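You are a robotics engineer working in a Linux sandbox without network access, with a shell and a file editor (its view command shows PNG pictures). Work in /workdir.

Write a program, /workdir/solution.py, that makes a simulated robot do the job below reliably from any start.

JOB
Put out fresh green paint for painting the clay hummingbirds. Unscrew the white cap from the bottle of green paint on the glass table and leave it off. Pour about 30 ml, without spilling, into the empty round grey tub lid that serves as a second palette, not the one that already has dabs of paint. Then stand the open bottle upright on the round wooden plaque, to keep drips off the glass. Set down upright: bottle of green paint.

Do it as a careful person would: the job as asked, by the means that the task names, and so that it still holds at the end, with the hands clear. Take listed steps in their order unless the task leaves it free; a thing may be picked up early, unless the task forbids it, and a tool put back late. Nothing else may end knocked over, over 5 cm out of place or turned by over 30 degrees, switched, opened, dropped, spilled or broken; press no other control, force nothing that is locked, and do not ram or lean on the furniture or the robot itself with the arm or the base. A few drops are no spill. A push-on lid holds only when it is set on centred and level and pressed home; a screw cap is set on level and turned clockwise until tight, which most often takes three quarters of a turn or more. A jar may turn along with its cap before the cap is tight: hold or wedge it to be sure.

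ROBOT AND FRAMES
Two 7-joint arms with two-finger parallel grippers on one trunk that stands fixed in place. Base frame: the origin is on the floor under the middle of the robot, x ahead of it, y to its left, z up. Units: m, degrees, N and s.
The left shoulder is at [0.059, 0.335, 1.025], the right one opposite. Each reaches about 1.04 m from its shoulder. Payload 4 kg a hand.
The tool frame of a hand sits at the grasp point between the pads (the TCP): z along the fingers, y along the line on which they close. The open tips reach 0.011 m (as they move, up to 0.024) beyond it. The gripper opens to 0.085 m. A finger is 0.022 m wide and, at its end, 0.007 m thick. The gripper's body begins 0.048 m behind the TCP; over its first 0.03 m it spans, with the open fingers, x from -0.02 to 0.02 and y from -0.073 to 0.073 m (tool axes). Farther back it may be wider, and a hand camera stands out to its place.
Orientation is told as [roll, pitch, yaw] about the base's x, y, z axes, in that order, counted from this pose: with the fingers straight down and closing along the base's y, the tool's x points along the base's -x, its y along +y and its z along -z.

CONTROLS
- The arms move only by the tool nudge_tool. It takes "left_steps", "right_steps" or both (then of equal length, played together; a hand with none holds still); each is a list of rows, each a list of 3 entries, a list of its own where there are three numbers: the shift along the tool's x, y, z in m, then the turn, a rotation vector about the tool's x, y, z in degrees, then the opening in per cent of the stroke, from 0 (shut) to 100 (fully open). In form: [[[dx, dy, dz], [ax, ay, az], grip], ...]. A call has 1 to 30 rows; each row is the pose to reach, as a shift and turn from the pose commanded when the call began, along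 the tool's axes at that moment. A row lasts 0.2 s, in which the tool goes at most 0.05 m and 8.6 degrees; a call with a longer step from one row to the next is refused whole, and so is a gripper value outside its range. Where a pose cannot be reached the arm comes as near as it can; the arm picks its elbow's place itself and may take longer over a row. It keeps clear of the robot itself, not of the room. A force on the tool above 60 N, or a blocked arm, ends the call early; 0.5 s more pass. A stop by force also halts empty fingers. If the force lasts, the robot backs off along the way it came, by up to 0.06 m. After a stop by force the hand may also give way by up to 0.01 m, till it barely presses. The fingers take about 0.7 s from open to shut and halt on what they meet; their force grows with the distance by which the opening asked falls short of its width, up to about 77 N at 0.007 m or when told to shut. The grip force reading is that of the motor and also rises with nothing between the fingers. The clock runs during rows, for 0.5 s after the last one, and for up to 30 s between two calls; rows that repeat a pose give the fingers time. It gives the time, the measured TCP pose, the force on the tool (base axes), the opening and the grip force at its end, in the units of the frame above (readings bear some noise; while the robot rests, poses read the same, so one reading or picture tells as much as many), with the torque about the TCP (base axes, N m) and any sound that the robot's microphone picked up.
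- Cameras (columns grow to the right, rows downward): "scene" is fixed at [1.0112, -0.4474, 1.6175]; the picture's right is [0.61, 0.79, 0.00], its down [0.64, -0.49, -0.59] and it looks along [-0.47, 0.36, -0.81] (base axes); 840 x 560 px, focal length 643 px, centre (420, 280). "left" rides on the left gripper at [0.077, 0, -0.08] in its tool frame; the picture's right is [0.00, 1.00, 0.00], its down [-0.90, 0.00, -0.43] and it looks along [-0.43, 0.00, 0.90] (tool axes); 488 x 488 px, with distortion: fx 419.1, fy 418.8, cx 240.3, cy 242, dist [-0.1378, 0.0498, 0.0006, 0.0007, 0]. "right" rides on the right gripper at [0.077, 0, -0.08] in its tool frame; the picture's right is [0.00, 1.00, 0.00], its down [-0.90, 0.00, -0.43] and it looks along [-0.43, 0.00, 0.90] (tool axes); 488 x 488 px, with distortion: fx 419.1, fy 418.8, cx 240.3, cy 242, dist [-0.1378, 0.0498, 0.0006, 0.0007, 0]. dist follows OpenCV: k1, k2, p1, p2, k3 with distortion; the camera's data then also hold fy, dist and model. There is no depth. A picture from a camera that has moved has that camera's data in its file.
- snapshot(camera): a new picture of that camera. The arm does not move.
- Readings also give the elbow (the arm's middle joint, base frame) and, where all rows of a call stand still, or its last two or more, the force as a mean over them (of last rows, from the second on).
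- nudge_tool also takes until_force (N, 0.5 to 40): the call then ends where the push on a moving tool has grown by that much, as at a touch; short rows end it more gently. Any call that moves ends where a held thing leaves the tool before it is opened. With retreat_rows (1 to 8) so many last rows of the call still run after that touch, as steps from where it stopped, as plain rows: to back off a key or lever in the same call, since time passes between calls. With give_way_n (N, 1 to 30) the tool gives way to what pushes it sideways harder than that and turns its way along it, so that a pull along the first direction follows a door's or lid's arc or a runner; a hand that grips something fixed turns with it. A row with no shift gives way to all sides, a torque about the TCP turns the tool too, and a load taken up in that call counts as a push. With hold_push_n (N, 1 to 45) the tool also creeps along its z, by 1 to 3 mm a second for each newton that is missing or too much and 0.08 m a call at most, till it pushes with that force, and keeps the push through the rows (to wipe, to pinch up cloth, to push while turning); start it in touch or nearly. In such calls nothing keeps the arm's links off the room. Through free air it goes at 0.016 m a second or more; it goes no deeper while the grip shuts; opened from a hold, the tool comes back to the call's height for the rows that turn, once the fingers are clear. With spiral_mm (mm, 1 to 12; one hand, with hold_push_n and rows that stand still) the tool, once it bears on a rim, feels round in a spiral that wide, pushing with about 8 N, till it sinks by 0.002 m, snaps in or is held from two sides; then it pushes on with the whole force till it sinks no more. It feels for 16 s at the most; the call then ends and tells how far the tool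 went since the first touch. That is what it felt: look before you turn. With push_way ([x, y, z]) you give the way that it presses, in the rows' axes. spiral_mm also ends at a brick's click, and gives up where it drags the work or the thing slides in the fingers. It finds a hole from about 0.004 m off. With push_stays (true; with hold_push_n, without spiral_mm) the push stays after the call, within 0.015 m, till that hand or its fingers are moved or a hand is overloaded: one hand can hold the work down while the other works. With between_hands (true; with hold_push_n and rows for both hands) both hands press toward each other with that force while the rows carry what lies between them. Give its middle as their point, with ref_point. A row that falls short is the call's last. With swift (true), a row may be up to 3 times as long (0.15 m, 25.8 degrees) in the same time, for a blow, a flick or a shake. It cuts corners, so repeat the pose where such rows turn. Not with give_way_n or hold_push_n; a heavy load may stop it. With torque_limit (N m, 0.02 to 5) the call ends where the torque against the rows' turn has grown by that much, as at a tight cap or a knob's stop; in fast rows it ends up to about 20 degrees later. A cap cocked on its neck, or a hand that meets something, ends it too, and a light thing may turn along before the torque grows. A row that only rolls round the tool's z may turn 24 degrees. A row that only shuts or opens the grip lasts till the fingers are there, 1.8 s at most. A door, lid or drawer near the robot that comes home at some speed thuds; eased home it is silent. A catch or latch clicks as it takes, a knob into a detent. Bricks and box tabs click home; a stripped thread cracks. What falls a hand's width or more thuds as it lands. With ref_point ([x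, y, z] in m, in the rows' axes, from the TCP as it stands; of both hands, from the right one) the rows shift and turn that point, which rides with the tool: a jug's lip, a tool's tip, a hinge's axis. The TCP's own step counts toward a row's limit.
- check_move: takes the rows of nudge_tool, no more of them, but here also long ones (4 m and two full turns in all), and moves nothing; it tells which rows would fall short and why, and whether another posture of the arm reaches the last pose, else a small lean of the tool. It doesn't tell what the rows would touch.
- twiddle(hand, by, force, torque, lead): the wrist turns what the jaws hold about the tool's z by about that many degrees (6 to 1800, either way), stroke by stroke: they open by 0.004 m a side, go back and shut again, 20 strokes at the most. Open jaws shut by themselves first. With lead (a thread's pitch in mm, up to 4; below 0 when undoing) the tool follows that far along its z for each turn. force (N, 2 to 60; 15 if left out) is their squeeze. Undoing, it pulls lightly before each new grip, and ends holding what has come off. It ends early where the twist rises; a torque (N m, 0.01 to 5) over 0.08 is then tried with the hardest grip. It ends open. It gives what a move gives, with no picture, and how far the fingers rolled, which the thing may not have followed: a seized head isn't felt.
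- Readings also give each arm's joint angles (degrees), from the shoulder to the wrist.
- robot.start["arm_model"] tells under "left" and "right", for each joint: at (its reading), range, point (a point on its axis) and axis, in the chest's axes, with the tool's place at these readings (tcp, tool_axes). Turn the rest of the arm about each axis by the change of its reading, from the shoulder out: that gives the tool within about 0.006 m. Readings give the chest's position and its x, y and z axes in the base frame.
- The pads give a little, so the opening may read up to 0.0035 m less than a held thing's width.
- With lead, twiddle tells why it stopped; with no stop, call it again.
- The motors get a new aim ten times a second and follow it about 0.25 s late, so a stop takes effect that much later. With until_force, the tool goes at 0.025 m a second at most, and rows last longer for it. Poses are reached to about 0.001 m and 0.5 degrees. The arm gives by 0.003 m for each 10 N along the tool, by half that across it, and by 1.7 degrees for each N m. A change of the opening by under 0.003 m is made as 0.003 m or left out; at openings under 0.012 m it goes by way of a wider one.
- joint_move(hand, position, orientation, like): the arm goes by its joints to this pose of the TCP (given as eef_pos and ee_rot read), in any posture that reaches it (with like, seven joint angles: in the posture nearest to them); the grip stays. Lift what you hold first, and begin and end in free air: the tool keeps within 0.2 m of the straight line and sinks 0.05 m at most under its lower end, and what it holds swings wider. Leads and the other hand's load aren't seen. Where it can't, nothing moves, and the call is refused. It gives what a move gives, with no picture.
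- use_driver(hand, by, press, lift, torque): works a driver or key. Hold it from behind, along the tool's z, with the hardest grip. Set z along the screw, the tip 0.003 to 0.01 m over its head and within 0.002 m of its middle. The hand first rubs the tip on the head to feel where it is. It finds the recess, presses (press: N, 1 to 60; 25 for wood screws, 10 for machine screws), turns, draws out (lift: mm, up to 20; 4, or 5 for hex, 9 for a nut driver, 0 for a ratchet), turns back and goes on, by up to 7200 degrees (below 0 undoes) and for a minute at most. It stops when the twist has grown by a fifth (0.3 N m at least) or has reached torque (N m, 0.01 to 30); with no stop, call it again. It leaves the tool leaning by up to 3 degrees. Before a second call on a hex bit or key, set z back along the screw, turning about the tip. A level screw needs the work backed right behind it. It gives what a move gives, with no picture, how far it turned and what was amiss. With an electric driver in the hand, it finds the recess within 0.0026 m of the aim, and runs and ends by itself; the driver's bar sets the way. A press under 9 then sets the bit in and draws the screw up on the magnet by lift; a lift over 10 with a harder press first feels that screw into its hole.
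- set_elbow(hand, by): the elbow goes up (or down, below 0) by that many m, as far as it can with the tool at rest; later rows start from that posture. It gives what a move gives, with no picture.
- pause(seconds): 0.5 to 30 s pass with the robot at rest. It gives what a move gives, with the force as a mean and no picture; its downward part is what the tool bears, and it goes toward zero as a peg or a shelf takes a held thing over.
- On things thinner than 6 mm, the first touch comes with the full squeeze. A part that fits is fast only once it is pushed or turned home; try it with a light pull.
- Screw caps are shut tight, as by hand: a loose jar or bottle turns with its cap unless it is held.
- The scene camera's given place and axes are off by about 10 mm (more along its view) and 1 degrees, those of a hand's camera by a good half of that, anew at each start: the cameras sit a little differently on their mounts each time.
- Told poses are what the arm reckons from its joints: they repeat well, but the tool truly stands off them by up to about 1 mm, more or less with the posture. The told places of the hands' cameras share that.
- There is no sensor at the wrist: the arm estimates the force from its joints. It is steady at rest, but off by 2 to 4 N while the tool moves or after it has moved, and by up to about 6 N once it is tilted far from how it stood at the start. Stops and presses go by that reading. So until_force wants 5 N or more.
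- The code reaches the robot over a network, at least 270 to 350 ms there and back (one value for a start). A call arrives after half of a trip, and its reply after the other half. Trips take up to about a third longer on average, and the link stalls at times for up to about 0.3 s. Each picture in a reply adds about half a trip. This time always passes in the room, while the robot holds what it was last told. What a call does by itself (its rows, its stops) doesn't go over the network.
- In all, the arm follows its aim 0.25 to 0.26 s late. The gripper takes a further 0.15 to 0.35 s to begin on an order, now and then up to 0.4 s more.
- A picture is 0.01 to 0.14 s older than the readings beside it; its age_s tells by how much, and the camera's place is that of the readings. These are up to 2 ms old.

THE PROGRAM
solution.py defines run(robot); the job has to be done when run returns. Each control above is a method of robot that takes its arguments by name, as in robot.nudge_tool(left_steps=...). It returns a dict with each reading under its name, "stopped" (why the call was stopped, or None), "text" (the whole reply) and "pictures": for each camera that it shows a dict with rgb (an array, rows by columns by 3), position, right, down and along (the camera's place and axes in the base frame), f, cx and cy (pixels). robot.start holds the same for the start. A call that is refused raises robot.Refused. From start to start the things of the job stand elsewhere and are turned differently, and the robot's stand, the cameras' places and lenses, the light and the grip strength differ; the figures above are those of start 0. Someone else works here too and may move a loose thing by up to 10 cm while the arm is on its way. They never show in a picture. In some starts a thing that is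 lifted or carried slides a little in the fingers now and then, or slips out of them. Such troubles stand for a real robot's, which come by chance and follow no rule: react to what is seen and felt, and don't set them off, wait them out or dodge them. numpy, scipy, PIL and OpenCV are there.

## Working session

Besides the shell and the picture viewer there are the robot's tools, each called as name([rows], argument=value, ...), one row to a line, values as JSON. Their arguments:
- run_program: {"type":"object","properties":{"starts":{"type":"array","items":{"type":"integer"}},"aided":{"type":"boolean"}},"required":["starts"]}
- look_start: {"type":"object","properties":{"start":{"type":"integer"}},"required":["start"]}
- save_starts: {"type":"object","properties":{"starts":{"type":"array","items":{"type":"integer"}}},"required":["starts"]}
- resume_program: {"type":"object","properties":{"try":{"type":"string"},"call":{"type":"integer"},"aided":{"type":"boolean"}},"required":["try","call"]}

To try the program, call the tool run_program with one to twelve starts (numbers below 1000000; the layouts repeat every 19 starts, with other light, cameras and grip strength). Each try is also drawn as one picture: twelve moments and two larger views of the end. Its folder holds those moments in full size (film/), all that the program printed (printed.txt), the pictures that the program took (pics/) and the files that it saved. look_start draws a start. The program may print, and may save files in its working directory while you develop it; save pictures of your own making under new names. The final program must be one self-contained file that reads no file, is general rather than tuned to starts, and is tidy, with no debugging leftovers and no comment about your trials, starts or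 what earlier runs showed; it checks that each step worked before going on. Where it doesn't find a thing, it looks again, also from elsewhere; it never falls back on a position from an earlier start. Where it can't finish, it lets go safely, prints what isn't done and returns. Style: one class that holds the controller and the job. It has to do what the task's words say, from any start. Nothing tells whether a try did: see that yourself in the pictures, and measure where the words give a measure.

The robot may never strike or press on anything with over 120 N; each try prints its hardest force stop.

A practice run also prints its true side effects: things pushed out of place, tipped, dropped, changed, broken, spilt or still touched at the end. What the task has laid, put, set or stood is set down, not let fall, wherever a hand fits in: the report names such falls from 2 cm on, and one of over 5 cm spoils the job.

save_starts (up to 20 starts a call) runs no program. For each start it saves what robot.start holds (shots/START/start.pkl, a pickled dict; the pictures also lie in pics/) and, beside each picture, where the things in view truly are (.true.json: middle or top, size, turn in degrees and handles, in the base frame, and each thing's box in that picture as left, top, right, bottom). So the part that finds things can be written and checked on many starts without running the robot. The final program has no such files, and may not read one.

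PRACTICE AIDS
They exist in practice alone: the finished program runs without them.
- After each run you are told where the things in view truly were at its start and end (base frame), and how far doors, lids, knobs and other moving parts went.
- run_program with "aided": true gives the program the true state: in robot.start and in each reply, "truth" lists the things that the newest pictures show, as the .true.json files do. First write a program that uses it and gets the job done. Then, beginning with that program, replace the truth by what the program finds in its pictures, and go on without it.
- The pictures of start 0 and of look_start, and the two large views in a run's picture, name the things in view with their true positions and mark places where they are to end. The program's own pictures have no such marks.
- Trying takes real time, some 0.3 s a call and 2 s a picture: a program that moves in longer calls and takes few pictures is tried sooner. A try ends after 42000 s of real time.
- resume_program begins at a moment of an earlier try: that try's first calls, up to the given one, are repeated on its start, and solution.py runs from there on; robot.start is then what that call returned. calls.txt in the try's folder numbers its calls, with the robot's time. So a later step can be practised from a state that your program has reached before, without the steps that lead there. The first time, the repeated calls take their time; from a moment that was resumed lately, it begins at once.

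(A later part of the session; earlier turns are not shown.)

View /workdir/runs/016_start57/film.png

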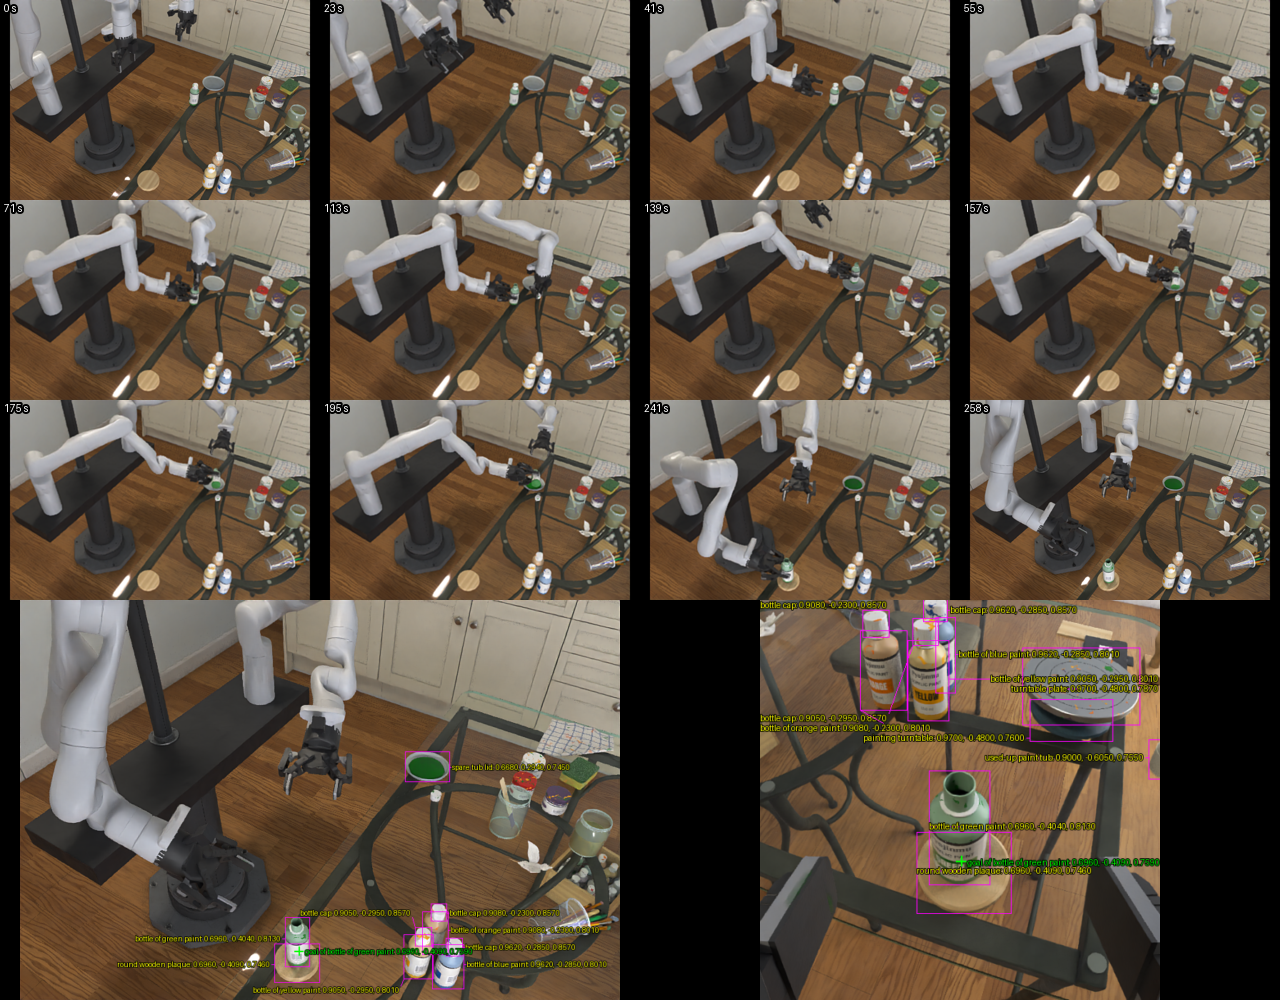

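```bash
cd /workdir && for d in runs/016_*; do echo "== $d"; sed -n 1,8p $d/log.txt | grep -E "sight" | awk '{$1="";print}' | sed -E 's/\[0\.[0-9]+, -?0\.[0-9]+, 0.74\]//' | cut -c1-110 | grep -E "True"; grep -E "^ *paint" $d/log.txt | awk '$7>0{printf "%s:%s ", $5,$7}'; echo; grep -E "sight.*plaque" $d/log.txt | tail -4 | sed -E 's/.*(left|right) plaque (True|False).*err/\1 \2/' | cut -c1-60 | tr '\n' '|'; echo; grep -E "hold" $d/log.txt | tail -1 | cut -c1-120; done
```

```text
== runs/016_start57
 #0 left lid True  err [-7.9, 7.2] [(0.82, 0.93), (0.22, 0.38)]
 #1 right plaque True  err [2.3, -7.7] [(0.44, 0.64), (0.17, 0.28)]
 #0 left bottle True  err [-6.5, 5.7] [(0.48, 0.66)]
90.0:3.0 91.2:8.4 91.8:13.8 92.5:18.3 93.3:22.3 93.4:25.3 93.7:27.2 94.4:29.8 45.0:33.0 
left True [-1.6, 4.6] [(0.32, 0.61), (0.32, 0.61)]|left True [-1.4, 5.4] [(0.21, 0.61), (0.08, 0.31)]|left True [-1.6, 5.8] [(0.28, 0.65), (0.28, 0.65)]|right True [-1.4, 4.5] [(0.36, 0.63), (0.36, 0.63)]|
    hold #61 247.0 op 0.0425 slid [-0.3, -1.8, 2.6] lean [-0.0, 0.5, -0.0] [0.59] err [-0.0, 1.5, -0.2] tilt 0.2 1
== runs/016_start58
 #0 left lid True  err [-7.5, -5.2] [(0.91, 0.91), (0.33, 0.47)]
 #1 right lid True  moved 6.8 err [-1.6, -1.9] [(1.0, 1.0), (1.0, 1.0)]
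 #1 right plaque True  err [-0.7, -3.0] [(0.53, 0.73), (0.13, 0.28)]
 #1 right bottle True  err [-2.5, -2.0] [(0.55, 0.62)]
90.0:0.6 91.2:4.6 92.4:8.4 93.6:13.0 94.6:17.7 95.6:23.1 95.4:26.4 95.7:28.8 45.0:30.4 
left True [-2.1, 2.1] [(0.35, 0.72), (0.35, 0.72)]|left True [-2.2, 2.8] [(0.26, 0.66), (0.21, 0.31)]|left True [-2.4, 3.0] [(0.37, 0.83), (0.23, 0.35)]|right True [-2.3, 1.8] [(0.34, 0.62), (0.34, 0.62)]|
    hold #66 263.1 op 0.0415 slid [-1.0, -0.2, 1.4] lean [-0.0, 0.4, -0.0] [0.65] err [-1.4, -0.4, -1.0] tilt 0.2 0
== runs/016_start59
 #0 left lid True  err [3.6, 3.5] [(0.99, 1.0), (0.98, 0.99)]
 #1 right plaque True  err [3.0, 18.6] [(0.6, 0.73), (0.15, 0.27)]
 #1 right bottle True  err [0.9, 21.2] [(0.41, 0.68)]
87.0:2.1 88.2:7.6 88.8:12.2 89.7:16.4 90.8:20.7 91.2:25.4 91.0:28.7 45.0:30.3 
left True [0.1, 5.4] [(0.2, 0.56), (0.13, 0.27)]|left True [0.2, 6.0] [(0.18, 0.35), (0.13, 0.53)]|left True [-0.1, 6.4] [(0.22, 0.57), (0.22, 0.56)]|right True [-0.8, 5.5] [(0.27, 0.64), (0.14, 0.28)]|
    hold #60 253.0 op 0.0423 slid [0.1, -3.3, 6.5] lean [0.0, -0.1, -0.0] [0.73] err [-1.3, 3.2, -1.0] tilt 0.1 0
== runs/016_start60
 #0 left lid True  err [11.4, -3.3] [(0.99, 0.99), (0.99, 0.99)]
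 #1 right lid True  moved 8.9 err [4.1, 1.6] [(0.97, 0.97), (0.97, 0.97)]
 #1 right plaque True  err [2.0, 1.8] [(0.82, 0.89), (0.12, 0.26)]
 #0 left bottle True  err [2.3, -0.0] [(0.58, 0.63)]
90.0:0.1 45.0:1.0 90.0:1.0 91.2:1.0 92.4:4.8 93.6:8.7 94.8:12.9 95.9:16.7 97.1:20.4 97.7:25.1 97.5:27.8 45.0:29.7 
left True [-1.7, 1.6] [(0.28, 0.69), (0.28, 0.69)]|left True [-1.8, 2.3] [(0.13, 0.57), (0.13, 0.57)]|left True [-2.0, 2.6] [(0.22, 0.7), (0.22, 0.7)]|right True [-1.4, 1.2] [(0.31, 0.66), (0.31, 0.66)]|
    hold #65 265.0 op 0.0416 slid [-2.8, 1.1, -3.1] lean [0.0, 0.4, -0.0] [0.7] err [-0.1, -1.1, -1.5] tilt 0.3 1
== runs/016_start61
 #0 left lid True  err [-1.6, -3.6] [(1.0, 1.0), (1.0, 1.0)]
 #1 right plaque True  err [-5.1, -4.1] [(0.67, 0.72), (0.1, 0.26)]
 #0 left bottle True  err [-3.7, -1.6] [(0.6, 0.68)]
 #1 right bottle True  moved 1.4 err [-3.7, -3.0] [(0.57, 0.7), (0.57, 0.7)]
87.0:0.2 45.0:1.9 87.0:1.9 88.2:4.1 89.4:8.6 90.6:13.6 91.6:18.9 92.3:23.2 92.4:27.0 45.0:29.9 
left True [0.6, -0.2] [(0.09, 0.57)]|left True [0.8, 0.5] [(0.02, 0.5)]|left True [0.5, 1.1] [(0.19, 0.75)]|right False  [(0.13, 0.48), (0.08, 0.24)]|
    hold #64 276.0 op 0.0415 slid [-3.2, 1.3, -1.7] lean [0.0, -3.1, -0.0] [0.61] err [-1.2, -1.8, -0.7] tilt 0.4 0
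== runs/016_start62
 #0 left lid True  err [2.4, 4.4] [(0.99, 0.99), (0.99, 0.99)]
 #1 right plaque True  err [-11.3, -7.8] [(0.74, 0.76), (0.17, 0.26)]
 #0 left bottle True  err [5.6, 0.4] [(0.43, 0.51)]
 #1 right bottle True  moved 6.1 err [0.7, -3.2] [(0.47, 0.74), (0.46, 0.73)]
87.0:0.7 88.2:4.2 89.4:8.3 90.6:13.2 91.6:17.9 92.6:22.6 92.6:26.6 45.0:30.8 
left True [-0.4, 1.9] [(0.21, 0.45), (0.15, 0.22)]|left True [-0.3, 2.7] [(0.23, 0.43), (0.14, 0.22)]|left True [-0.1, 3.1] [(0.2, 0.4), (0.17, 0.62)]|right True [0.1, 2.0] [(0.28, 0.63), (0.27, 0.62)]|
    hold #60 262.9 op 0.042 slid [-3.0, 0.0, 0.1] lean [0.0, -1.4, 0.0] [0.7] err [2.0, -0.2, -0.6] tilt 0.3 0
== runs/016_start63
 #0 left lid True  err [5.3, 4.8] [(0.93, 0.93), (0.22, 0.32)]
 #1 right lid True  moved 1.1 err [4.7, 3.8] [(1.0, 1.0), (1.0, 1.0)]
 #1 right plaque True  err [4.2, -0.8] [(0.75, 0.78), (0.08, 0.25)]
 #0 left bottle True  err [2.3, 7.8] [(0.72, 0.74)]
 #1 right bottle True  moved 5.3 err [4.3, 2.9] [(0.54, 0.69), (0.53, 0.68)]
90.0:1.8 91.2:7.4 91.9:13.2 92.9:17.6 93.9:22.4 94.1:25.9 94.5:28.5 45.0:30.6 
left True [1.2, -0.3] [(0.23, 0.53), (0.22, 0.51)]|left False  [(0.11, 0.39), (0.07, 0.21)]|left True [0.9, 0.4] [(0.25, 0.64), (0.25, 0.64)]|right True [0.4, 0.5] [(0.14, 0.5), (0.09, 0.25)]|
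    hold #60 255.3 op 0.0416 slid [-1.7, -0.0, -2.8] lean [0.0, -0.1, -0.0] [0.63] err [0.8, 0.2, -0.5] tilt 0.2 1
== runs/016_start64
 #0 left lid True  err [-1.8, -0.2] [(0.99, 0.99), (0.99, 0.99)]
 #1 right plaque True  err [-0.7, 0.3] [(0.66, 0.87), (0.14, 0.33)]
 #0 left bottle True  err [-0.1, -1.3] [(0.37, 0.64)]
 #1 right bottle True  moved 2.2 err [0.0, 0.9] [(0.1, 0.56)]
90.0:0.4 45.0:1.8 90.0:1.9 91.2:4.5 92.4:8.5 93.6:13.3 94.6:17.7 95.6:21.6 95.9:25.2 96.2:28.5 45.0:31.0 
left True [-0.1, 2.7] [(0.2, 0.59), (0.04, 0.21)]|left True [0.3, 3.2] [(0.18, 0.53), (0.06, 0.24)]|left True [0.2, 3.6] [(0.18, 0.72), (0.08, 0.43)]|right True [-0.0, 2.9] [(0.18, 0.31), (0.17, 0.57)]|
    hold #64 266.5 op 0.0415 slid [-5.5, 0.1, -5.3] lean [0.0, -3.3, 0.0] [0.63] err [-0.9, -0.2, -0.3] tilt 2.2 3
== runs/016_start65
 #0 left lid True  err [-3.5, -1.4] [(1.0, 1.0), (1.0, 1.0)]
 #1 right plaque True  err [-8.5, -6.4] [(0.71, 0.79), (0.09, 0.31)]
 #0 left bottle True  err [-5.3, -3.6] [(0.59, 0.67)]
 #1 right bottle True  moved 2.1 err [-4.9, -5.7] [(0.59, 0.77), (0.59, 0.77)]
87.0:0.7 88.2:4.9 89.4:9.9 90.3:14.7 91.3:19.3 92.0:24.1 91.9:28.0 45.0:30.6 
left True [-0.6, 1.4] [(0.07, 0.62)]|left True [-0.1, 2.2] [(0.03, 0.5)]|left True [-0.1, 2.7] [(0.07, 0.61)]|right True [-0.1, 1.9] [(0.23, 0.48), (0.2, 0.55)]|
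    hold #60 255.3 op 0.042 slid [0.0, -0.1, 3.5] lean [0.0, -0.2, 0.0] [0.71] err [0.7, -0.2, -0.7] tilt 0.3 1
== runs/016_start66
 #0 left lid True  err [7.4, 0.9] [(0.89, 0.92), (0.89, 0.92)]
 #1 right lid True  moved 5.4 err [2.0, 1.1] [(0.88, 0.99), (0.88, 0.99)]
 #1 right plaque True  err [1.9, -2.8] [(0.75, 0.76), (0.14, 0.29)]
 #0 left bottle True  err [5.0, -0.2] [(0.45, 0.61)]
90.0:1.9 91.2:8.1 92.0:12.9 93.2:17.1 94.4:22.3 94.6:27.1 45.0:30.1 
left True [-0.2, 0.5] [(0.24, 0.56), (0.23, 0.55)]|left True [-0.6, 0.9] [(0.12, 0.18), (0.11, 0.49)]|left True [-0.7, 1.4] [(0.25, 0.66), (0.13, 0.2)]|right True [-0.9, 1.0] [(0.15, 0.49), (0.13, 0.29)]|
    hold #53 243.2 op 0.0428 slid [-0.4, 0.5, -0.2] lean [0.0, -0.4, 0.0] [0.7] err [-1.7, -0.2, -0.7] tilt 0.1 0
== runs/016_start67
 #0 left lid True  err [7.8, -8.4] [(0.65, 0.99), (0.65, 0.99)]
 #2 scene plaque True  err [10.3, -17.9] [(0.81, 0.81), (0.81, 0.81)]
90.0:0.6 91.2:4.0 92.4:8.4 93.5:12.9 94.5:17.1 95.6:21.6 95.8:25.6 95.9:28.3 45.0:30.1 
left True [0.6, 0.9] [(0.2, 0.51), (0.11, 0.35)]|left True [1.0, 1.5] [(0.2, 0.63), (0.11, 0.29)]|left True [1.1, 1.8] [(0.18, 0.66), (0.02, 0.28)]|right True [0.3, 1.4] [(0.1, 0.62)]|
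    hold #64 275.0 op 0.042 slid [-2.6, 0.4, 3.1] lean [-0.0, -2.0, -0.0] [0.74] err [-0.7, -0.5, -0.3] tilt 0.6 0
== runs/016_start68
 #0 left lid True  err [-1.0, 4.2] [(0.89, 0.97), (0.89, 0.97)]
 #1 right plaque True  err [-11.2, -1.4] [(0.72, 0.8), (0.2, 0.29)]
 #0 left bottle True  err [-5.6, 9.2] [(0.43, 0.59)]
87.0:1.6 88.2:7.4 88.8:13.2 89.4:18.0 90.2:22.2 90.6:26.2 90.6:29.0 45.0:30.5 
left True [-4.9, 3.2] [(0.31, 0.65), (0.31, 0.63)]|left True [-4.6, 3.8] [(0.19, 0.6), (0.19, 0.6)]|left True [-4.6, 4.2] [(0.2, 0.63), (0.2, 0.63)]|right True [-3.8, 2.5] [(0.37, 0.65), (0.37, 0.65)]|
    hold #56 247.0 op 0.0429 slid [0.7, -1.0, 4.1] lean [0.0, 0.8, 0.0] [0.69] err [-3.4, -1.2, -0.2] tilt 0.6 1
```

run_program(starts=[69,70,71,72,73,74,75,76,77,78,79,80], aided=false)

```text
start 69: the program ran to its end; ended at 268 s after 136 calls; force stops 0; side effects: none; picture: runs/017_start69/film.png
truly, at the start (base frame, m): bottle of green paint middle [0.861, -0.253, 0.801], turned 126.0 degrees; spare tub lid middle [0.92, 0.008, 0.745], turned 7.0 degrees; round wooden plaque middle [0.735, -0.126, 0.746], turned -110.0 degrees; bottle cap middle [0.861, -0.253, 0.857], turned 126.0 degrees
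truly, at the end (base frame, m): bottle of green paint middle [0.735, -0.125, 0.813], turned 118.0 degrees; spare tub lid middle [0.92, 0.008, 0.745], turned 7.0 degrees; round wooden plaque middle [0.735, -0.126, 0.746], turned -110.0 degrees; bottle cap middle [0.695, 0.239, 0.749], turned 98.0 degrees; wooden stirring stick middle [0.968, 0.189, 0.814], turned 8.0 degrees; bottle cap middle [0.958, -0.23, 0.857], turned -100.0 degrees; brush jar middle [0.98, 0.18, 0.797], turned 0.0 degrees; bottle cap middle [0.955, -0.295, 0.857], turned -80.0 degrees; bottle of orange paint middle [0.958, -0.23, 0.801], turned -100.0 degrees; bottle of yellow paint middle [0.955, -0.295, 0.801], turned -80.0 degrees; bottle cap middle [1.012, -0.285, 0.857], turned -70.0 degrees; pot lid middle [0.975, 0.33, 0.787], turned -90.0 degrees; bottle of blue paint middle [1.012, -0.285, 0.801], turned -70.0 degrees; pot of red paint middle [0.975, 0.33, 0.765], turned -90.0 degrees
truly, parts that move: turntable plate turns from 0 (shut) to 360 (open) degrees: -0 at the start, -0 to -0 on the way, -0 at the end; ink pad lid turns from 0 (shut) to 180 (open) degrees: -0 at the start, -0 to -0 on the way, -0 at the end
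Done, with about 31 ml of paint in the lid.

start 70: the program ran to its end; ended at 296 s after 149 calls; force stops 0; side effects: none; picture: runs/017_start70/film.png
truly, at the start (base frame, m): bottle of green paint middle [0.829, 0.019, 0.801], turned 12.0 degrees; spare tub lid middle [0.684, 0.306, 0.745], turned -77.0 degrees; round wooden plaque middle [0.806, -0.394, 0.746], turned -127.0 degrees; bottle cap middle [0.829, 0.019, 0.857], turned 12.0 degrees; bottle cap middle [0.908, -0.18, 0.857], turned -100.0 degrees; bottle cap middle [0.905, -0.245, 0.857], turned -80.0 degrees
truly, at the end (base frame, m): bottle of green paint middle [0.805, -0.392, 0.813], turned -15.0 degrees; spare tub lid middle [0.684, 0.306, 0.745], turned -77.0 degrees; round wooden plaque middle [0.806, -0.394, 0.746], turned -127.0 degrees; bottle cap middle [0.908, -0.18, 0.857], turned -100.0 degrees; bottle cap middle [0.905, -0.245, 0.857], turned -80.0 degrees; bottle cap middle [0.962, -0.235, 0.857], turned -70.0 degrees; bottle of orange paint middle [0.908, -0.18, 0.801], turned -100.0 degrees; bottle of yellow paint middle [0.905, -0.245, 0.801], turned -80.0 degrees; turntable plate middle [0.97, -0.43, 0.787], turned to -0.0 degrees (shut 0.0, open 360.0); bottle of blue paint middle [0.962, -0.235, 0.801], turned -70.0 degrees; used-up paint tub middle [0.9, -0.555, 0.755], turned 20.0 degrees; painting turntable middle [0.97, -0.43, 0.76], turned 0.0 degrees
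truly, parts that move: turntable plate turns from 0 (shut) to 360 (open) degrees: -0 at the start, -0 to -0 on the way, -0 at the end; ink pad lid turns from 0 (shut) to 180 (open) degrees: -0 at the start, -0 to -0 on the way, -0 at the end
Done, with about 32 ml of paint in the lid.

start 71: the program ran to its end; ended at 272 s after 139 calls; force stops 0; side effects: none; picture: runs/017_start71/film.png
truly, at the start (base frame, m): bottle of green paint middle [0.744, -0.102, 0.801], turned -167.0 degrees; spare tub lid middle [0.7, 0.334, 0.745], turned -51.0 degrees; round wooden plaque middle [0.794, -0.383, 0.746], turned 4.0 degrees; bottle cap middle [0.744, -0.102, 0.857], turned -167.0 degrees; bottle cap middle [0.908, -0.23, 0.857], turned -100.0 degrees; bottle cap middle [0.905, -0.295, 0.857], turned -80.0 degrees
truly, at the end (base frame, m): bottle of green paint middle [0.794, -0.382, 0.813], turned -169.0 degrees; spare tub lid middle [0.7, 0.334, 0.745], turned -51.0 degrees; round wooden plaque middle [0.794, -0.383, 0.746], turned 4.0 degrees; bottle cap middle [0.905, -0.295, 0.857], turned -80.0 degrees; bottle cap middle [0.908, -0.23, 0.857], turned -100.0 degrees; bottle of yellow paint middle [0.905, -0.295, 0.801], turned -80.0 degrees; bottle cap middle [0.962, -0.285, 0.857], turned -70.0 degrees; bottle of orange paint middle [0.908, -0.23, 0.801], turned -100.0 degrees; bottle of blue paint middle [0.962, -0.285, 0.801], turned -70.0 degrees; turntable plate middle [0.97, -0.48, 0.787], turned to -0.0 degrees (shut 0.0, open 360.0); painting turntable middle [0.97, -0.48, 0.76], turned 0.0 degrees; used-up paint tub middle [0.9, -0.605, 0.755], turned 20.0 degrees
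truly, parts that move: turntable plate turns from 0 (shut) to 360 (open) degrees: -0 at the start, -0 to -0 on the way, -0 at the end; ink pad lid turns from 0 (shut) to 180 (open) degrees: -0 at the start, -0 to -0 on the way, -0 at the end
Done, with about 31 ml of paint in the lid.

start 72: the program ran to its end; ended at 269 s after 133 calls; force stops 0; side effects: none; picture: runs/017_start72/film.png
truly, at the start (base frame, m): bottle of green paint middle [0.846, -0.095, 0.801], turned 171.0 degrees; spare tub lid middle [0.792, 0.241, 0.745], turned 179.0 degrees; round wooden plaque middle [0.801, -0.277, 0.746], turned -88.0 degrees; bottle cap middle [0.846, -0.095, 0.857], turned 171.0 degrees
truly, at the end (base frame, m): bottle of green paint middle [0.802, -0.274, 0.813], turned 169.0 degrees; spare tub lid middle [0.792, 0.241, 0.745], turned 179.0 degrees; round wooden plaque middle [0.801, -0.277, 0.746], turned -88.0 degrees; bottle cap middle [0.958, -0.13, 0.857], turned -100.0 degrees; bottle cap middle [0.955, -0.195, 0.857], turned -80.0 degrees; bottle of yellow paint middle [0.955, -0.195, 0.801], turned -80.0 degrees; bottle of orange paint middle [0.958, -0.13, 0.801], turned -100.0 degrees; bottle cap middle [1.012, -0.185, 0.857], turned -70.0 degrees; bottle of blue paint middle [1.012, -0.185, 0.801], turned -70.0 degrees; turntable plate middle [1.02, -0.38, 0.787], turned to -0.0 degrees (shut 0.0, open 360.0); used-up paint tub middle [0.95, -0.505, 0.755], turned 20.0 degrees; painting turntable middle [1.02, -0.38, 0.76], turned 0.0 degrees; bottle cap middle [0.667, 0.24, 0.749], turned 137.0 degrees
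truly, parts that move: turntable plate turns from 0 (shut) to 360 (open) degrees: -0 at the start, -0 to -0 on the way, -0 at the end; ink pad lid turns from 0 (shut) to 180 (open) degrees: -0 at the start, -0 to -0 on the way, -0 at the end
Done, with about 28 ml of paint in the lid.

start 73: the program ran to its end; ended at 278 s after 146 calls; force stops 0; side effects: none; picture: runs/017_start73/film.png
truly, at the start (base frame, m): bottle of green paint middle [0.814, -0.004, 0.801], turned -150.0 degrees; spare tub lid middle [0.772, 0.219, 0.745], turned 35.0 degrees; round wooden plaque middle [0.69, -0.172, 0.746], turned 49.0 degrees; bottle cap middle [0.814, -0.004, 0.857], turned -150.0 degrees; bottle cap middle [0.905, -0.195, 0.857], turned -80.0 degrees; bottle cap middle [0.908, -0.13, 0.857], turned -100.0 degrees; bottle of yellow paint middle [0.905, -0.195, 0.801], turned -80.0 degrees; bottle of orange paint middle [0.908, -0.13, 0.801], turned -100.0 degrees
truly, at the end (base frame, m): bottle of green paint middle [0.691, -0.17, 0.813], turned -175.0 degrees; spare tub lid middle [0.772, 0.219, 0.745], turned 35.0 degrees; round wooden plaque middle [0.69, -0.172, 0.746], turned 49.0 degrees; bottle cap middle [0.645, 0.22, 0.749], turned 164.0 degrees; bottle cap middle [0.905, -0.195, 0.857], turned -80.0 degrees; bottle cap middle [0.908, -0.13, 0.857], turned -100.0 degrees; bottle of yellow paint middle [0.905, -0.195, 0.801], turned -80.0 degrees; bottle of orange paint middle [0.908, -0.13, 0.801], turned -100.0 degrees; bottle cap middle [0.962, -0.185, 0.857], turned -70.0 degrees; bottle of blue paint middle [0.962, -0.185, 0.801], turned -70.0 degrees; wooden stirring stick middle [0.918, 0.289, 0.814], turned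 8.0 degrees; brush jar middle [0.93, 0.28, 0.797], turned 0.0 degrees
truly, parts that move: turntable plate turns from 0 (shut) to 360 (open) degrees: -0 at the start, -0 to -0 on the way, -0 at the end
Done, with about 30 ml of paint in the lid.

start 74: the program ran to its end; ended at 262 s after 133 calls; force stops 0; side effects: none; picture: runs/017_start74/film.png
truly, at the start (base frame, m): bottle of green paint middle [0.658, -0.22, 0.801], turned -65.0 degrees; spare tub lid middle [0.674, -0.032, 0.745], turned -66.0 degrees; round wooden plaque middle [0.689, -0.36, 0.746], turned -82.0 degrees; bottle cap middle [0.658, -0.22, 0.857], turned -65.0 degrees
truly, at the end (base frame, m): bottle of green paint middle [0.688, -0.359, 0.813], turned -78.0 degrees; spare tub lid middle [0.674, -0.032, 0.745], turned -66.0 degrees; round wooden plaque middle [0.689, -0.36, 0.746], turned -82.0 degrees; bottle cap middle [0.905, -0.295, 0.857], turned -80.0 degrees; bottle of yellow paint middle [0.905, -0.295, 0.801], turned -80.0 degrees; bottle cap middle [0.908, -0.23, 0.857], turned -100.0 degrees; bottle of orange paint middle [0.908, -0.23, 0.801], turned -100.0 degrees; bottle cap middle [0.962, -0.285, 0.857], turned -70.0 degrees; turntable plate middle [0.97, -0.48, 0.787], turned to -0.0 degrees (shut 0.0, open 360.0); bottle of blue paint middle [0.962, -0.285, 0.801], turned -70.0 degrees; used-up paint tub middle [0.9, -0.605, 0.755], turned 20.0 degrees; painting turntable middle [0.97, -0.48, 0.76], turned 0.0 degrees
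truly, parts that move: turntable plate turns from 0 (shut) to 360 (open) degrees: -0 at the start, -0 to -0 on the way, -0 at the end
Done, with about 31 ml of paint in the lid.

start 75: the program ran to its end; ended at 268 s after 132 calls; force stops 0; side effects: none; picture: runs/017_start75/film.png
truly, at the start (base frame, m): bottle of green paint middle [0.675, 0.122, 0.801], turned 82.0 degrees; spare tub lid middle [0.765, 0.289, 0.745], turned 8.0 degrees; round wooden plaque middle [0.656, -0.345, 0.746], turned 48.0 degrees; bottle cap middle [0.675, 0.122, 0.857], turned 82.0 degrees
truly, at the end (base frame, m): bottle of green paint middle [0.654, -0.343, 0.813], turned 81.0 degrees; spare tub lid middle [0.765, 0.289, 0.745], turned 8.0 degrees; round wooden plaque middle [0.656, -0.345, 0.746], turned 48.0 degrees; bottle cap middle [0.905, -0.245, 0.857], turned -80.0 degrees; bottle of yellow paint middle [0.905, -0.245, 0.801], turned -80.0 degrees; bottle cap middle [0.908, -0.18, 0.857], turned -100.0 degrees; used-up paint tub middle [0.9, -0.555, 0.755], turned 20.0 degrees; turntable plate middle [0.97, -0.43, 0.787], turned to -0.0 degrees (shut 0.0, open 360.0); bottle of orange paint middle [0.908, -0.18, 0.801], turned -100.0 degrees; bottle cap middle [0.962, -0.235, 0.857], turned -70.0 degrees; painting turntable middle [0.97, -0.43, 0.76], turned 0.0 degrees
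truly, parts that move: turntable plate turns from 0 (shut) to 360 (open) degrees: -0 at the start, -0 to -0 on the way, -0 at the end
Done, with about 30 ml of paint in the lid.

start 76: the program ran to its end; ended at 275 s after 129 calls; force stops 0; side effects: none; picture: runs/017_start76/film.png
truly, at the start (base frame, m): bottle of green paint middle [0.643, 0.093, 0.801], turned -91.0 degrees; spare tub lid middle [0.668, 0.294, 0.745], turned -1.0 degrees; round wooden plaque middle [0.696, -0.409, 0.746], turned 95.0 degrees; bottle cap middle [0.643, 0.093, 0.857], turned -91.0 degrees; bottle cap middle [0.908, -0.23, 0.857], turned -100.0 degrees; bottle cap middle [0.905, -0.295, 0.857], turned -80.0 degrees
truly, at the end (base frame, m): bottle of green paint middle [0.695, -0.406, 0.813], turned -94.0 degrees; spare tub lid middle [0.668, 0.294, 0.745], turned -1.0 degrees; round wooden plaque middle [0.696, -0.409, 0.746], turned 95.0 degrees; bottle cap middle [0.908, -0.23, 0.857], turned -100.0 degrees; bottle cap middle [0.905, -0.295, 0.857], turned -80.0 degrees; bottle of orange paint middle [0.908, -0.23, 0.801], turned -100.0 degrees; bottle of yellow paint middle [0.905, -0.295, 0.801], turned -80.0 degrees; bottle cap middle [0.962, -0.285, 0.857], turned -70.0 degrees; used-up paint tub middle [0.9, -0.605, 0.755], turned 20.0 degrees; turntable plate middle [0.97, -0.48, 0.787], turned to -0.0 degrees (shut 0.0, open 360.0); bottle of blue paint middle [0.962, -0.285, 0.801], turned -70.0 degrees; painting turntable middle [0.97, -0.48, 0.76], turned 0.0 degrees
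truly, parts that move: turntable plate turns from 0 (shut) to 360 (open) degrees: -0 at the start, -0 to -0 on the way, -0 at the end; ink pad lid turns from 0 (shut) to 180 (open) degrees: -0 at the start, -0 to -0 on the way, -0 at the end
Done, with about 31 ml of paint in the lid.

start 77: the program ran to its end; ended at 273 s after 133 calls; force stops 0; side effects: none; picture: runs/017_start77/film.png
truly, at the start (base frame, m): bottle of green paint middle [0.731, -0.215, 0.801], turned -50.0 degrees; spare tub lid middle [0.902, 0.04, 0.745], turned -168.0 degrees; round wooden plaque middle [0.742, -0.367, 0.746], turned 3.0 degrees; bottle cap middle [0.731, -0.215, 0.857], turned -50.0 degrees
truly, at the end (base frame, m): bottle of green paint middle [0.74, -0.365, 0.813], turned -28.0 degrees; spare tub lid middle [0.902, 0.04, 0.745], turned -168.0 degrees; round wooden plaque middle [0.742, -0.367, 0.746], turned 3.0 degrees; bottle cap middle [0.955, -0.295, 0.857], turned -80.0 degrees; bottle cap middle [0.958, -0.23, 0.857], turned -100.0 degrees; bottle of yellow paint middle [0.955, -0.295, 0.801], turned -80.0 degrees; bottle of orange paint middle [0.958, -0.23, 0.801], turned -100.0 degrees; bottle cap middle [1.012, -0.285, 0.857], turned -70.0 degrees; bottle of blue paint middle [1.012, -0.285, 0.801], turned -70.0 degrees; turntable plate middle [1.02, -0.48, 0.787], turned to -0.0 degrees (shut 0.0, open 360.0); used-up paint tub middle [0.95, -0.605, 0.755], turned 20.0 degrees; painting turntable middle [1.02, -0.48, 0.76], turned 0.0 degrees
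truly, parts that move: turntable plate turns from 0 (shut) to 360 (open) degrees: -0 at the start, -0 to -0 on the way, -0 at the end; ink pad lid turns from 0 (shut) to 180 (open) degrees: -0 at the start, -0 to -0 on the way, -0 at the end
Done, with about 31 ml of paint in the lid.

start 78: the program ran to its end; ended at 274 s after 132 calls; force stops 0; side effects: none; picture: runs/017_start78/film.png
truly, at the start (base frame, m): bottle of green paint middle [0.691, -0.131, 0.801], turned 73.0 degrees; spare tub lid middle [0.797, 0.203, 0.745], turned -165.0 degrees; round wooden plaque middle [0.794, -0.351, 0.746], turned 90.0 degrees; bottle cap middle [0.691, -0.131, 0.857], turned 73.0 degrees
truly, at the end (base frame, m): bottle of green paint middle [0.793, -0.349, 0.813], turned 74.0 degrees; spare tub lid middle [0.797, 0.203, 0.745], turned -165.0 degrees; round wooden plaque middle [0.794, -0.351, 0.746], turned 90.0 degrees; bottle cap middle [0.958, -0.18, 0.857], turned -100.0 degrees; bottle cap middle [0.955, -0.245, 0.857], turned -80.0 degrees; bottle of orange paint middle [0.958, -0.18, 0.801], turned -100.0 degrees; bottle cap middle [1.012, -0.235, 0.857], turned -70.0 degrees; bottle of yellow paint middle [0.955, -0.245, 0.801], turned -80.0 degrees; bottle of blue paint middle [1.012, -0.235, 0.801], turned -70.0 degrees; turntable plate middle [1.02, -0.43, 0.787], turned to -0.0 degrees (shut 0.0, open 360.0); used-up paint tub middle [0.95, -0.555, 0.755], turned 20.0 degrees; painting turntable middle [1.02, -0.43, 0.76], turned 0.0 degrees
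truly, parts that move: turntable plate turns from 0 (shut) to 360 (open) degrees: -0 at the start, -0 to -0 on the way, -0 at the end; ink pad lid turns from 0 (shut) to 180 (open) degrees: -0 at the start, -0 to -0 on the way, -0 at the end
Done, with about 31 ml of paint in the lid.

start 79: the program ran to its end; ended at 254 s after 129 calls; force stops 0; side effects: none; picture: runs/017_start79/film.png
truly, at the start (base frame, m): bottle of green paint middle [0.672, 0.145, 0.801], turned -142.0 degrees; spare tub lid middle [0.843, -0.069, 0.745], turned 33.0 degrees; round wooden plaque middle [0.678, -0.312, 0.746], turned -158.0 degrees; bottle cap middle [0.672, 0.145, 0.857], turned -142.0 degrees; bottle cap middle [0.908, -0.23, 0.857], turned -100.0 degrees
truly, at the end (base frame, m): bottle of green paint middle [0.678, -0.308, 0.813], turned -132.0 degrees; spare tub lid middle [0.843, -0.069, 0.745], turned 33.0 degrees; round wooden plaque middle [0.678, -0.312, 0.746], turned -158.0 degrees; bottle cap middle [0.905, -0.295, 0.857], turned -80.0 degrees; bottle cap middle [0.908, -0.23, 0.857], turned -100.0 degrees; bottle of yellow paint middle [0.905, -0.295, 0.801], turned -80.0 degrees; bottle of orange paint middle [0.908, -0.23, 0.801], turned -100.0 degrees; bottle cap middle [0.962, -0.285, 0.857], turned -70.0 degrees; bottle of blue paint middle [0.962, -0.285, 0.801], turned -70.0 degrees; turntable plate middle [0.97, -0.48, 0.787], turned to -0.0 degrees (shut 0.0, open 360.0); used-up paint tub middle [0.9, -0.605, 0.755], turned 20.0 degrees; painting turntable middle [0.97, -0.48, 0.76], turned 0.0 degrees
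truly, parts that move: turntable plate turns from 0 (shut) to 360 (open) degrees: -0 at the start, -0 to -0 on the way, -0 at the end
Done, with about 30 ml of paint in the lid.

start 80: the program ran to its end; ended at 342 s after 181 calls; force stops 0; side effects: none; picture: runs/017_start80/film.png
truly, at the start (base frame, m): bottle of green paint middle [0.869, 0.038, 0.801], turned -60.0 degrees; spare tub lid middle [0.756, 0.342, 0.745], turned -44.0 degrees; round wooden plaque middle [0.756, -0.266, 0.746], turned 4.0 degrees; bottle cap middle [0.869, 0.038, 0.857], turned -60.0 degrees; bottle cap middle [0.905, -0.195, 0.857], turned -80.0 degrees
truly, at the end (base frame, m): bottle of green paint middle [0.758, -0.265, 0.813], turned -85.0 degrees; spare tub lid middle [0.756, 0.342, 0.745], turned -44.0 degrees; round wooden plaque middle [0.756, -0.266, 0.746], turned 4.0 degrees; bottle cap middle [0.908, -0.13, 0.857], turned -100.0 degrees; bottle cap middle [0.905, -0.195, 0.857], turned -80.0 degrees; bottle of yellow paint middle [0.905, -0.195, 0.801], turned -80.0 degrees; bottle of orange paint middle [0.908, -0.13, 0.801], turned -100.0 degrees; bottle cap middle [0.962, -0.185, 0.857], turned -70.0 degrees; bottle of blue paint middle [0.962, -0.185, 0.801], turned -70.0 degrees; turntable plate middle [0.97, -0.38, 0.787], turned to -0.0 degrees (shut 0.0, open 360.0); painting turntable middle [0.97, -0.38, 0.76], turned 0.0 degrees; used-up paint tub middle [0.9, -0.505, 0.755], turned 20.0 degrees; bottle cap middle [0.627, 0.24, 0.749], turned -96.0 degrees
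truly, parts that move: turntable plate turns from 0 (shut) to 360 (open) degrees: -0 at the start, -0 to -0 on the way, -0 at the end; ink pad lid turns from 0 (shut) to 180 (open) degrees: -0 at the start, -0 to -0 on the way, -0 at the end
Setback in standing the bottle on the plaque: the left hand does not reach [ 0.578 -0.168  1.054].
Done, with about 31 ml of paint in the lid.
```

```bash
cd /workdir; sed -n '/> stand_on_plaque/,$p' runs/017_start80/log.txt | cut -c1-180; tail -32 runs/017_start80/calls.txt | head -0; grep -n "" runs/017_start80/calls.txt | sed -n 120,136p | cut -c1-260; for d in runs/017_*; do grep -E "^ *paint" $d/log.txt | awk '$7>0{printf "%s:%s ", $5,$7}'; echo; done
```

```text
> stand_on_plaque 229.7 call 116
  > carry 229.7 call 116 [0.7588, -0.2663, 0.74] -9.3918
    hold #58 232.1 op 0.042 slid [-2.7, -0.6, -0.4] lean [0.0, 0.2, 0.0] [0.72]
    hold #59 235.2 op 0.042 slid [-2.2, -0.1, 0.0] lean [0.0, 0.1, 0.0] [0.67]
    hold #60 238.2 op 0.042 slid [-2.1, -0.3, 0.0] lean [0.0, -0.1, 0.0] [0.66]
    hold #61 241.1 op 0.042 slid [-1.7, -0.4, -0.5] lean [0.0, 0.2, 0.0] [0.66]
    hold #62 244.2 op 0.042 slid [-1.6, -0.0, -0.1] lean [0.0, 0.2, 0.0] [0.74]
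  sight #63 left plaque False [0.7588, -0.2663, 0.74] moved 0.0 err  [(0.2, 0.32), (0.18, 0.48)]
  > carry 259.0 call 130 [0.648, -0.1, 0.74] -3.2673
    hold #64 261.3 op 0.042 slid [-1.9, 0.4, 0.1] lean [0.0, 0.1, 0.0] [0.7]
    hold #65 264.2 op 0.042 slid [-1.6, 0.7, 0.1] lean [0.0, 0.2, 0.0] [0.73]
  > find 264.2 call 134 plaque
    EXC RuntimeError('the left hand does not reach [ 0.578 -0.168  1.054]')
  EXC RuntimeError('the left hand does not reach [ 0.578 -0.168  1.054]')
> let_go 268.8 call 136
  > put_bottle_down 269.9 call 137
    > carry 269.9 call 137 [0.648, -0.1, 0.74] -3.2673
      hold #66 271.1 op 0.042 slid [-2.2, 0.6, -0.1] lean [0.0, 0.1, 0.0] [0.67]
    > set_down 271.1 call 139 [0.648, -0.1, 0.74]
      STOP nudge_tool 275.8 stopped in row 9 (right hand): the force on the tool changed by as much as was asked; the commanded pose now lies on the row's line, as far along as the
      touch right -0.0004 [-1.0, -0.9, 0.2]
      hold #67 275.8 op 0.042 slid [-1.7, 0.6, 0.1] lean [0.0, 0.2, 0.0] [0.69]
    > release 275.8 call 142
> stand_on_plaque 282.4 call 145
  > approach 282.4 call 145 right
    sight #68 right bottle True [0.6484, -0.0995, 0.74] moved 0.9 err  [(0.71, 0.71), (0.71, 0.71)]
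    sight #69 right bottle True [0.6483, -0.0996, 0.74] moved 0.1 err  [(0.7, 0.7), (0.7, 0.7)]
    sight #70 right bottle True [0.6483, -0.0997, 0.74] moved 0.1 err  [(0.78, 0.79), (0.78, 0.78)]
    sight #71 right bottle True [0.6482, -0.0997, 0.74] moved 0.0 err  [(0.68, 0.79), (0.68, 0.78)]
    sight #72 right bottle True [0.6479, -0.0997, 0.74] moved 0.3 err  [(0.52, 0.68), (0.52, 0.67)]
  > close_on_bottle 304.6 call 158 right
    sight #73 right bottle True [0.6478, -0.1003, 0.74] moved 0.2 err  [(0.39, 0.73), (0.39, 0.73)]
    hold #74 307.3 op 0.042 slid [0.0, 0.3, 0.3] lean [-0.0, -0.1, -0.0] [0.75]
  > carry 307.3 call 161 [0.7586, -0.2664, 0.74] -9.3962
    hold #75 310.6 op 0.042 slid [0.2, 0.3, 0.6] lean [-0.0, -0.0, -0.0] [0.71]
    hold #76 313.5 op 0.042 slid [0.4, 0.1, 0.0] lean [-0.0, -0.1, -0.0] [0.72]
    hold #77 316.2 op 0.042 slid [0.3, 0.4, 0.5] lean [0.0, -0.4, 0.0] [0.65]
  sight #78 left plaque True [0.7575, -0.265, 0.74] moved 1.8 err  [(0.21, 0.54), (0.14, 0.26)]
  > set_down 325.7 call 170 [0.7575, -0.265, 0.752]
    STOP nudge_tool 330.3 stopped in row 9 (right hand): the force on the tool changed by as much as was asked; the commanded pose now lies on the row's line, as far along as the t
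    touch right 0.0001 [-2.3, -1.4, 0.6]
    hold #79 330.3 op 0.042 slid [-0.0, 0.2, 0.4] lean [-0.0, -0.0, 0.0] [0.7]
  sight #80 left plaque True [0.7573, -0.2643, 0.74] moved 0.7 err  [(0.14, 0.58), (0.13, 0.24)]
  > release 330.3 call 174
  sight #81 left plaque True [0.7568, -0.2639, 0.74] moved 0.6 err  [(0.28, 0.69), (0.28, 0.67)]
  sight #82 right plaque True [0.7565, -0.2641, 0.74] moved 0.4 err  [(0.19, 0.57), (0.11, 0.23)]
  sight #81 left bottle True [0.7581, -0.2646, 0.752] moved 0.4 err  [(0.69, 0.7), (0.69, 0.7)]
  sight #82 right bottle True [0.7581, -0.2639, 0.752] moved 0.7 err  [(0.64, 0.65), (0.64, 0.65)]
end 341.7 front 0.638 {'lid': array([0.7574552, 0.3427152, 0.74     ]), 'plaque': array([ 0.75650983, -0.26418908,  0.74      ]), 'bottle': array([ 0.7580646 , -0.26387719,  0.752 
120:120 235.6 s snapshot
121:121 238.2 s nudge_tool
122:122 238.5 s snapshot
123:123 241.1 s nudge_tool
124:124 241.5 s snapshot
125:125 244.2 s nudge_tool
126:126 244.6 s snapshot
127:127 254.4 s joint_move
128:128 256.2 s nudge_tool
129:129 256.6 s snapshot
130:130 259.0 s nudge_tool
131:131 261.3 s nudge_tool
132:132 261.6 s snapshot
133:133 264.2 s nudge_tool
134:134 264.6 s snapshot
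135:135 267.8 s nudge_tool
136:136 268.8 s nudge_tool
90.0:3.9 91.2:10.6 91.6:16.2 92.4:19.9 93.2:23.5 93.5:27.2 45.0:30.6 
87.0:0.1 45.0:1.1 87.0:1.1 88.2:2.0 89.4:5.6 90.6:9.6 91.7:14.6 92.5:19.3 93.1:23.6 93.1:26.0 93.6:29.2 45.0:31.8 
90.0:2.0 91.2:7.9 91.8:14.0 92.5:18.6 93.5:22.3 93.9:26.1 94.0:29.2 45.0:30.6 
90.0:6.5 90.7:18.1 89.9:24.7 89.4:27.2 90.1:28.6 45.0:28.3 
90.0:0.1 45.0:0.9 90.0:0.9 91.2:1.9 92.4:5.8 93.6:9.3 94.8:13.4 95.9:18.1 96.7:22.8 96.6:26.0 96.9:28.2 45.0:30.0 
87.0:1.1 88.2:3.6 89.4:7.0 90.6:11.3 91.6:16.2 92.6:20.9 92.9:25.3 93.1:28.8 45.0:30.8 
90.0:0.7 91.2:4.6 92.4:8.9 93.5:13.5 94.5:18.5 95.2:23.1 95.2:26.0 95.6:28.5 45.0:30.2 
93.0:3.8 94.2:13.4 94.1:20.1 94.2:24.1 94.6:26.6 95.3:29.0 45.0:30.6 
87.0:3.5 88.2:9.0 89.2:15.7 90.0:20.7 90.5:24.9 90.8:28.6 45.0:31.2 
87.0:1.2 88.2:5.9 89.2:11.1 90.1:16.0 91.1:20.3 91.7:25.3 91.6:28.6 45.0:31.2 
90.0:1.3 91.2:6.4 92.0:11.5 92.7:16.4 93.7:20.3 94.5:24.6 94.7:28.3 45.0:30.3 
90.0:3.7 91.2:12.9 90.8:19.6 90.8:23.3 91.0:25.4 91.6:27.0 92.5:29.2 45.0:30.5 
```

View /workdir/runs/017_start80/film.png

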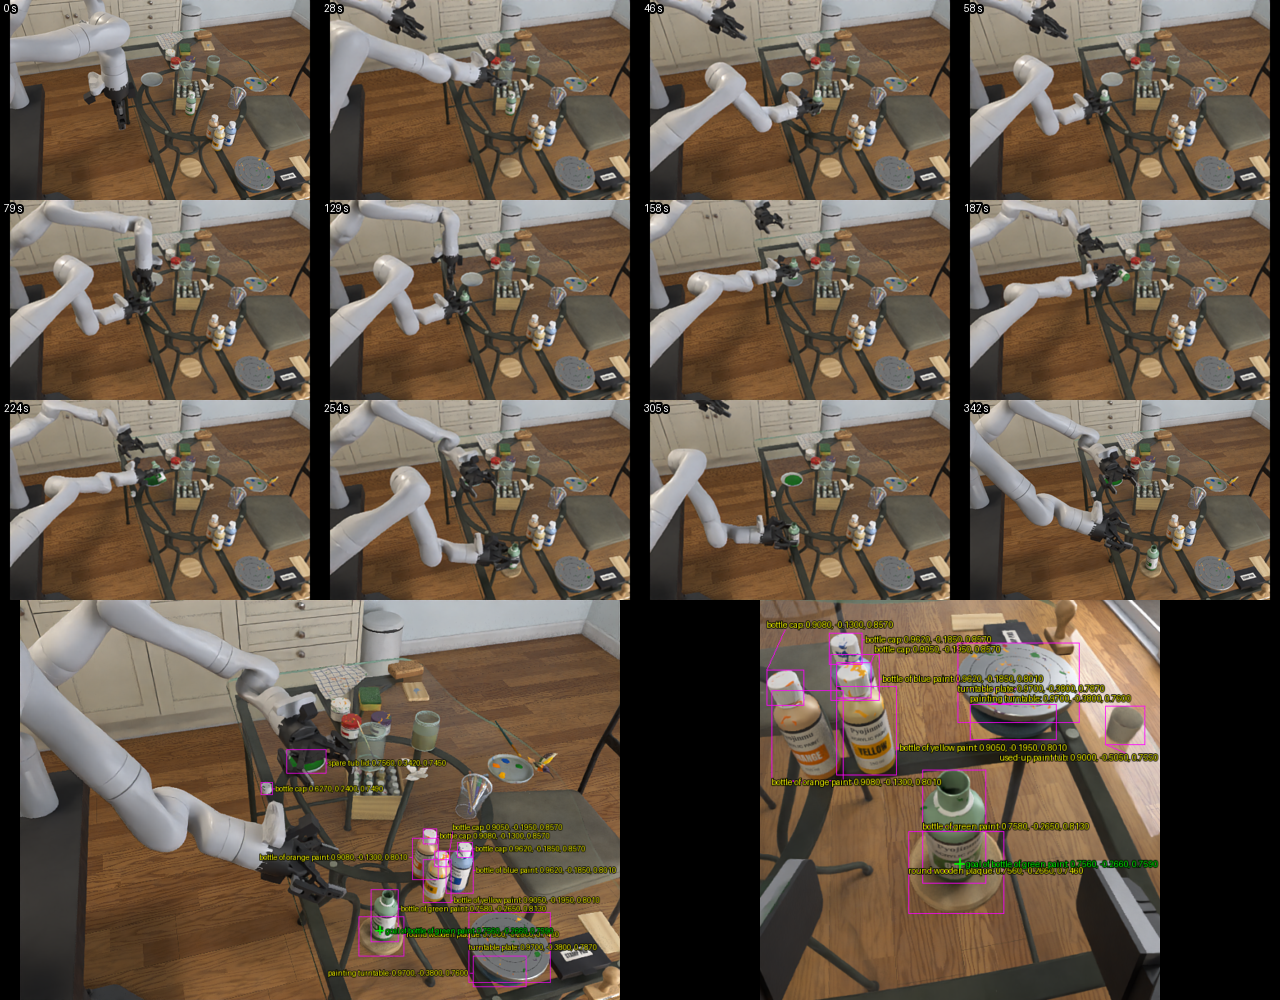

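```bash
cd /workdir && ls shots | sort -n | tr '\n' ' '; grep -h -o -E "(bottle|lid|plaque) True .* moved [0-9.]+" runs/01[0-7]*/log.txt | awk '{print $NF, $1}' | sort -rn | head -5; grep -h -E "Refused|refused" runs/017_start80/*.txt | head; ls runs/017_start80; sed -n 125,140p runs/017_start80/calls.txt
```

```text
0 1 2 3 4 5 6 7 8 9 10 11 12 13 14 15 16 17 18 27.7 bottle
12.1 plaque
11.9 plaque
8.9 lid
8.2 lid
calls.txt
film
film.png
log.txt
pics
printed.txt
recs.pkl
solution.py
125 244.2 s nudge_tool
126 244.6 s snapshot
127 254.4 s joint_move
128 256.2 s nudge_tool
129 256.6 s snapshot
130 259.0 s nudge_tool
131 261.3 s nudge_tool
132 261.6 s snapshot
133 264.2 s nudge_tool
134 264.6 s snapshot
135 267.8 s nudge_tool
136 268.8 s nudge_tool
137 269.9 s nudge_tool
138 271.1 s nudge_tool
139 271.5 s snapshot
140 273.2 s nudge_tool
```

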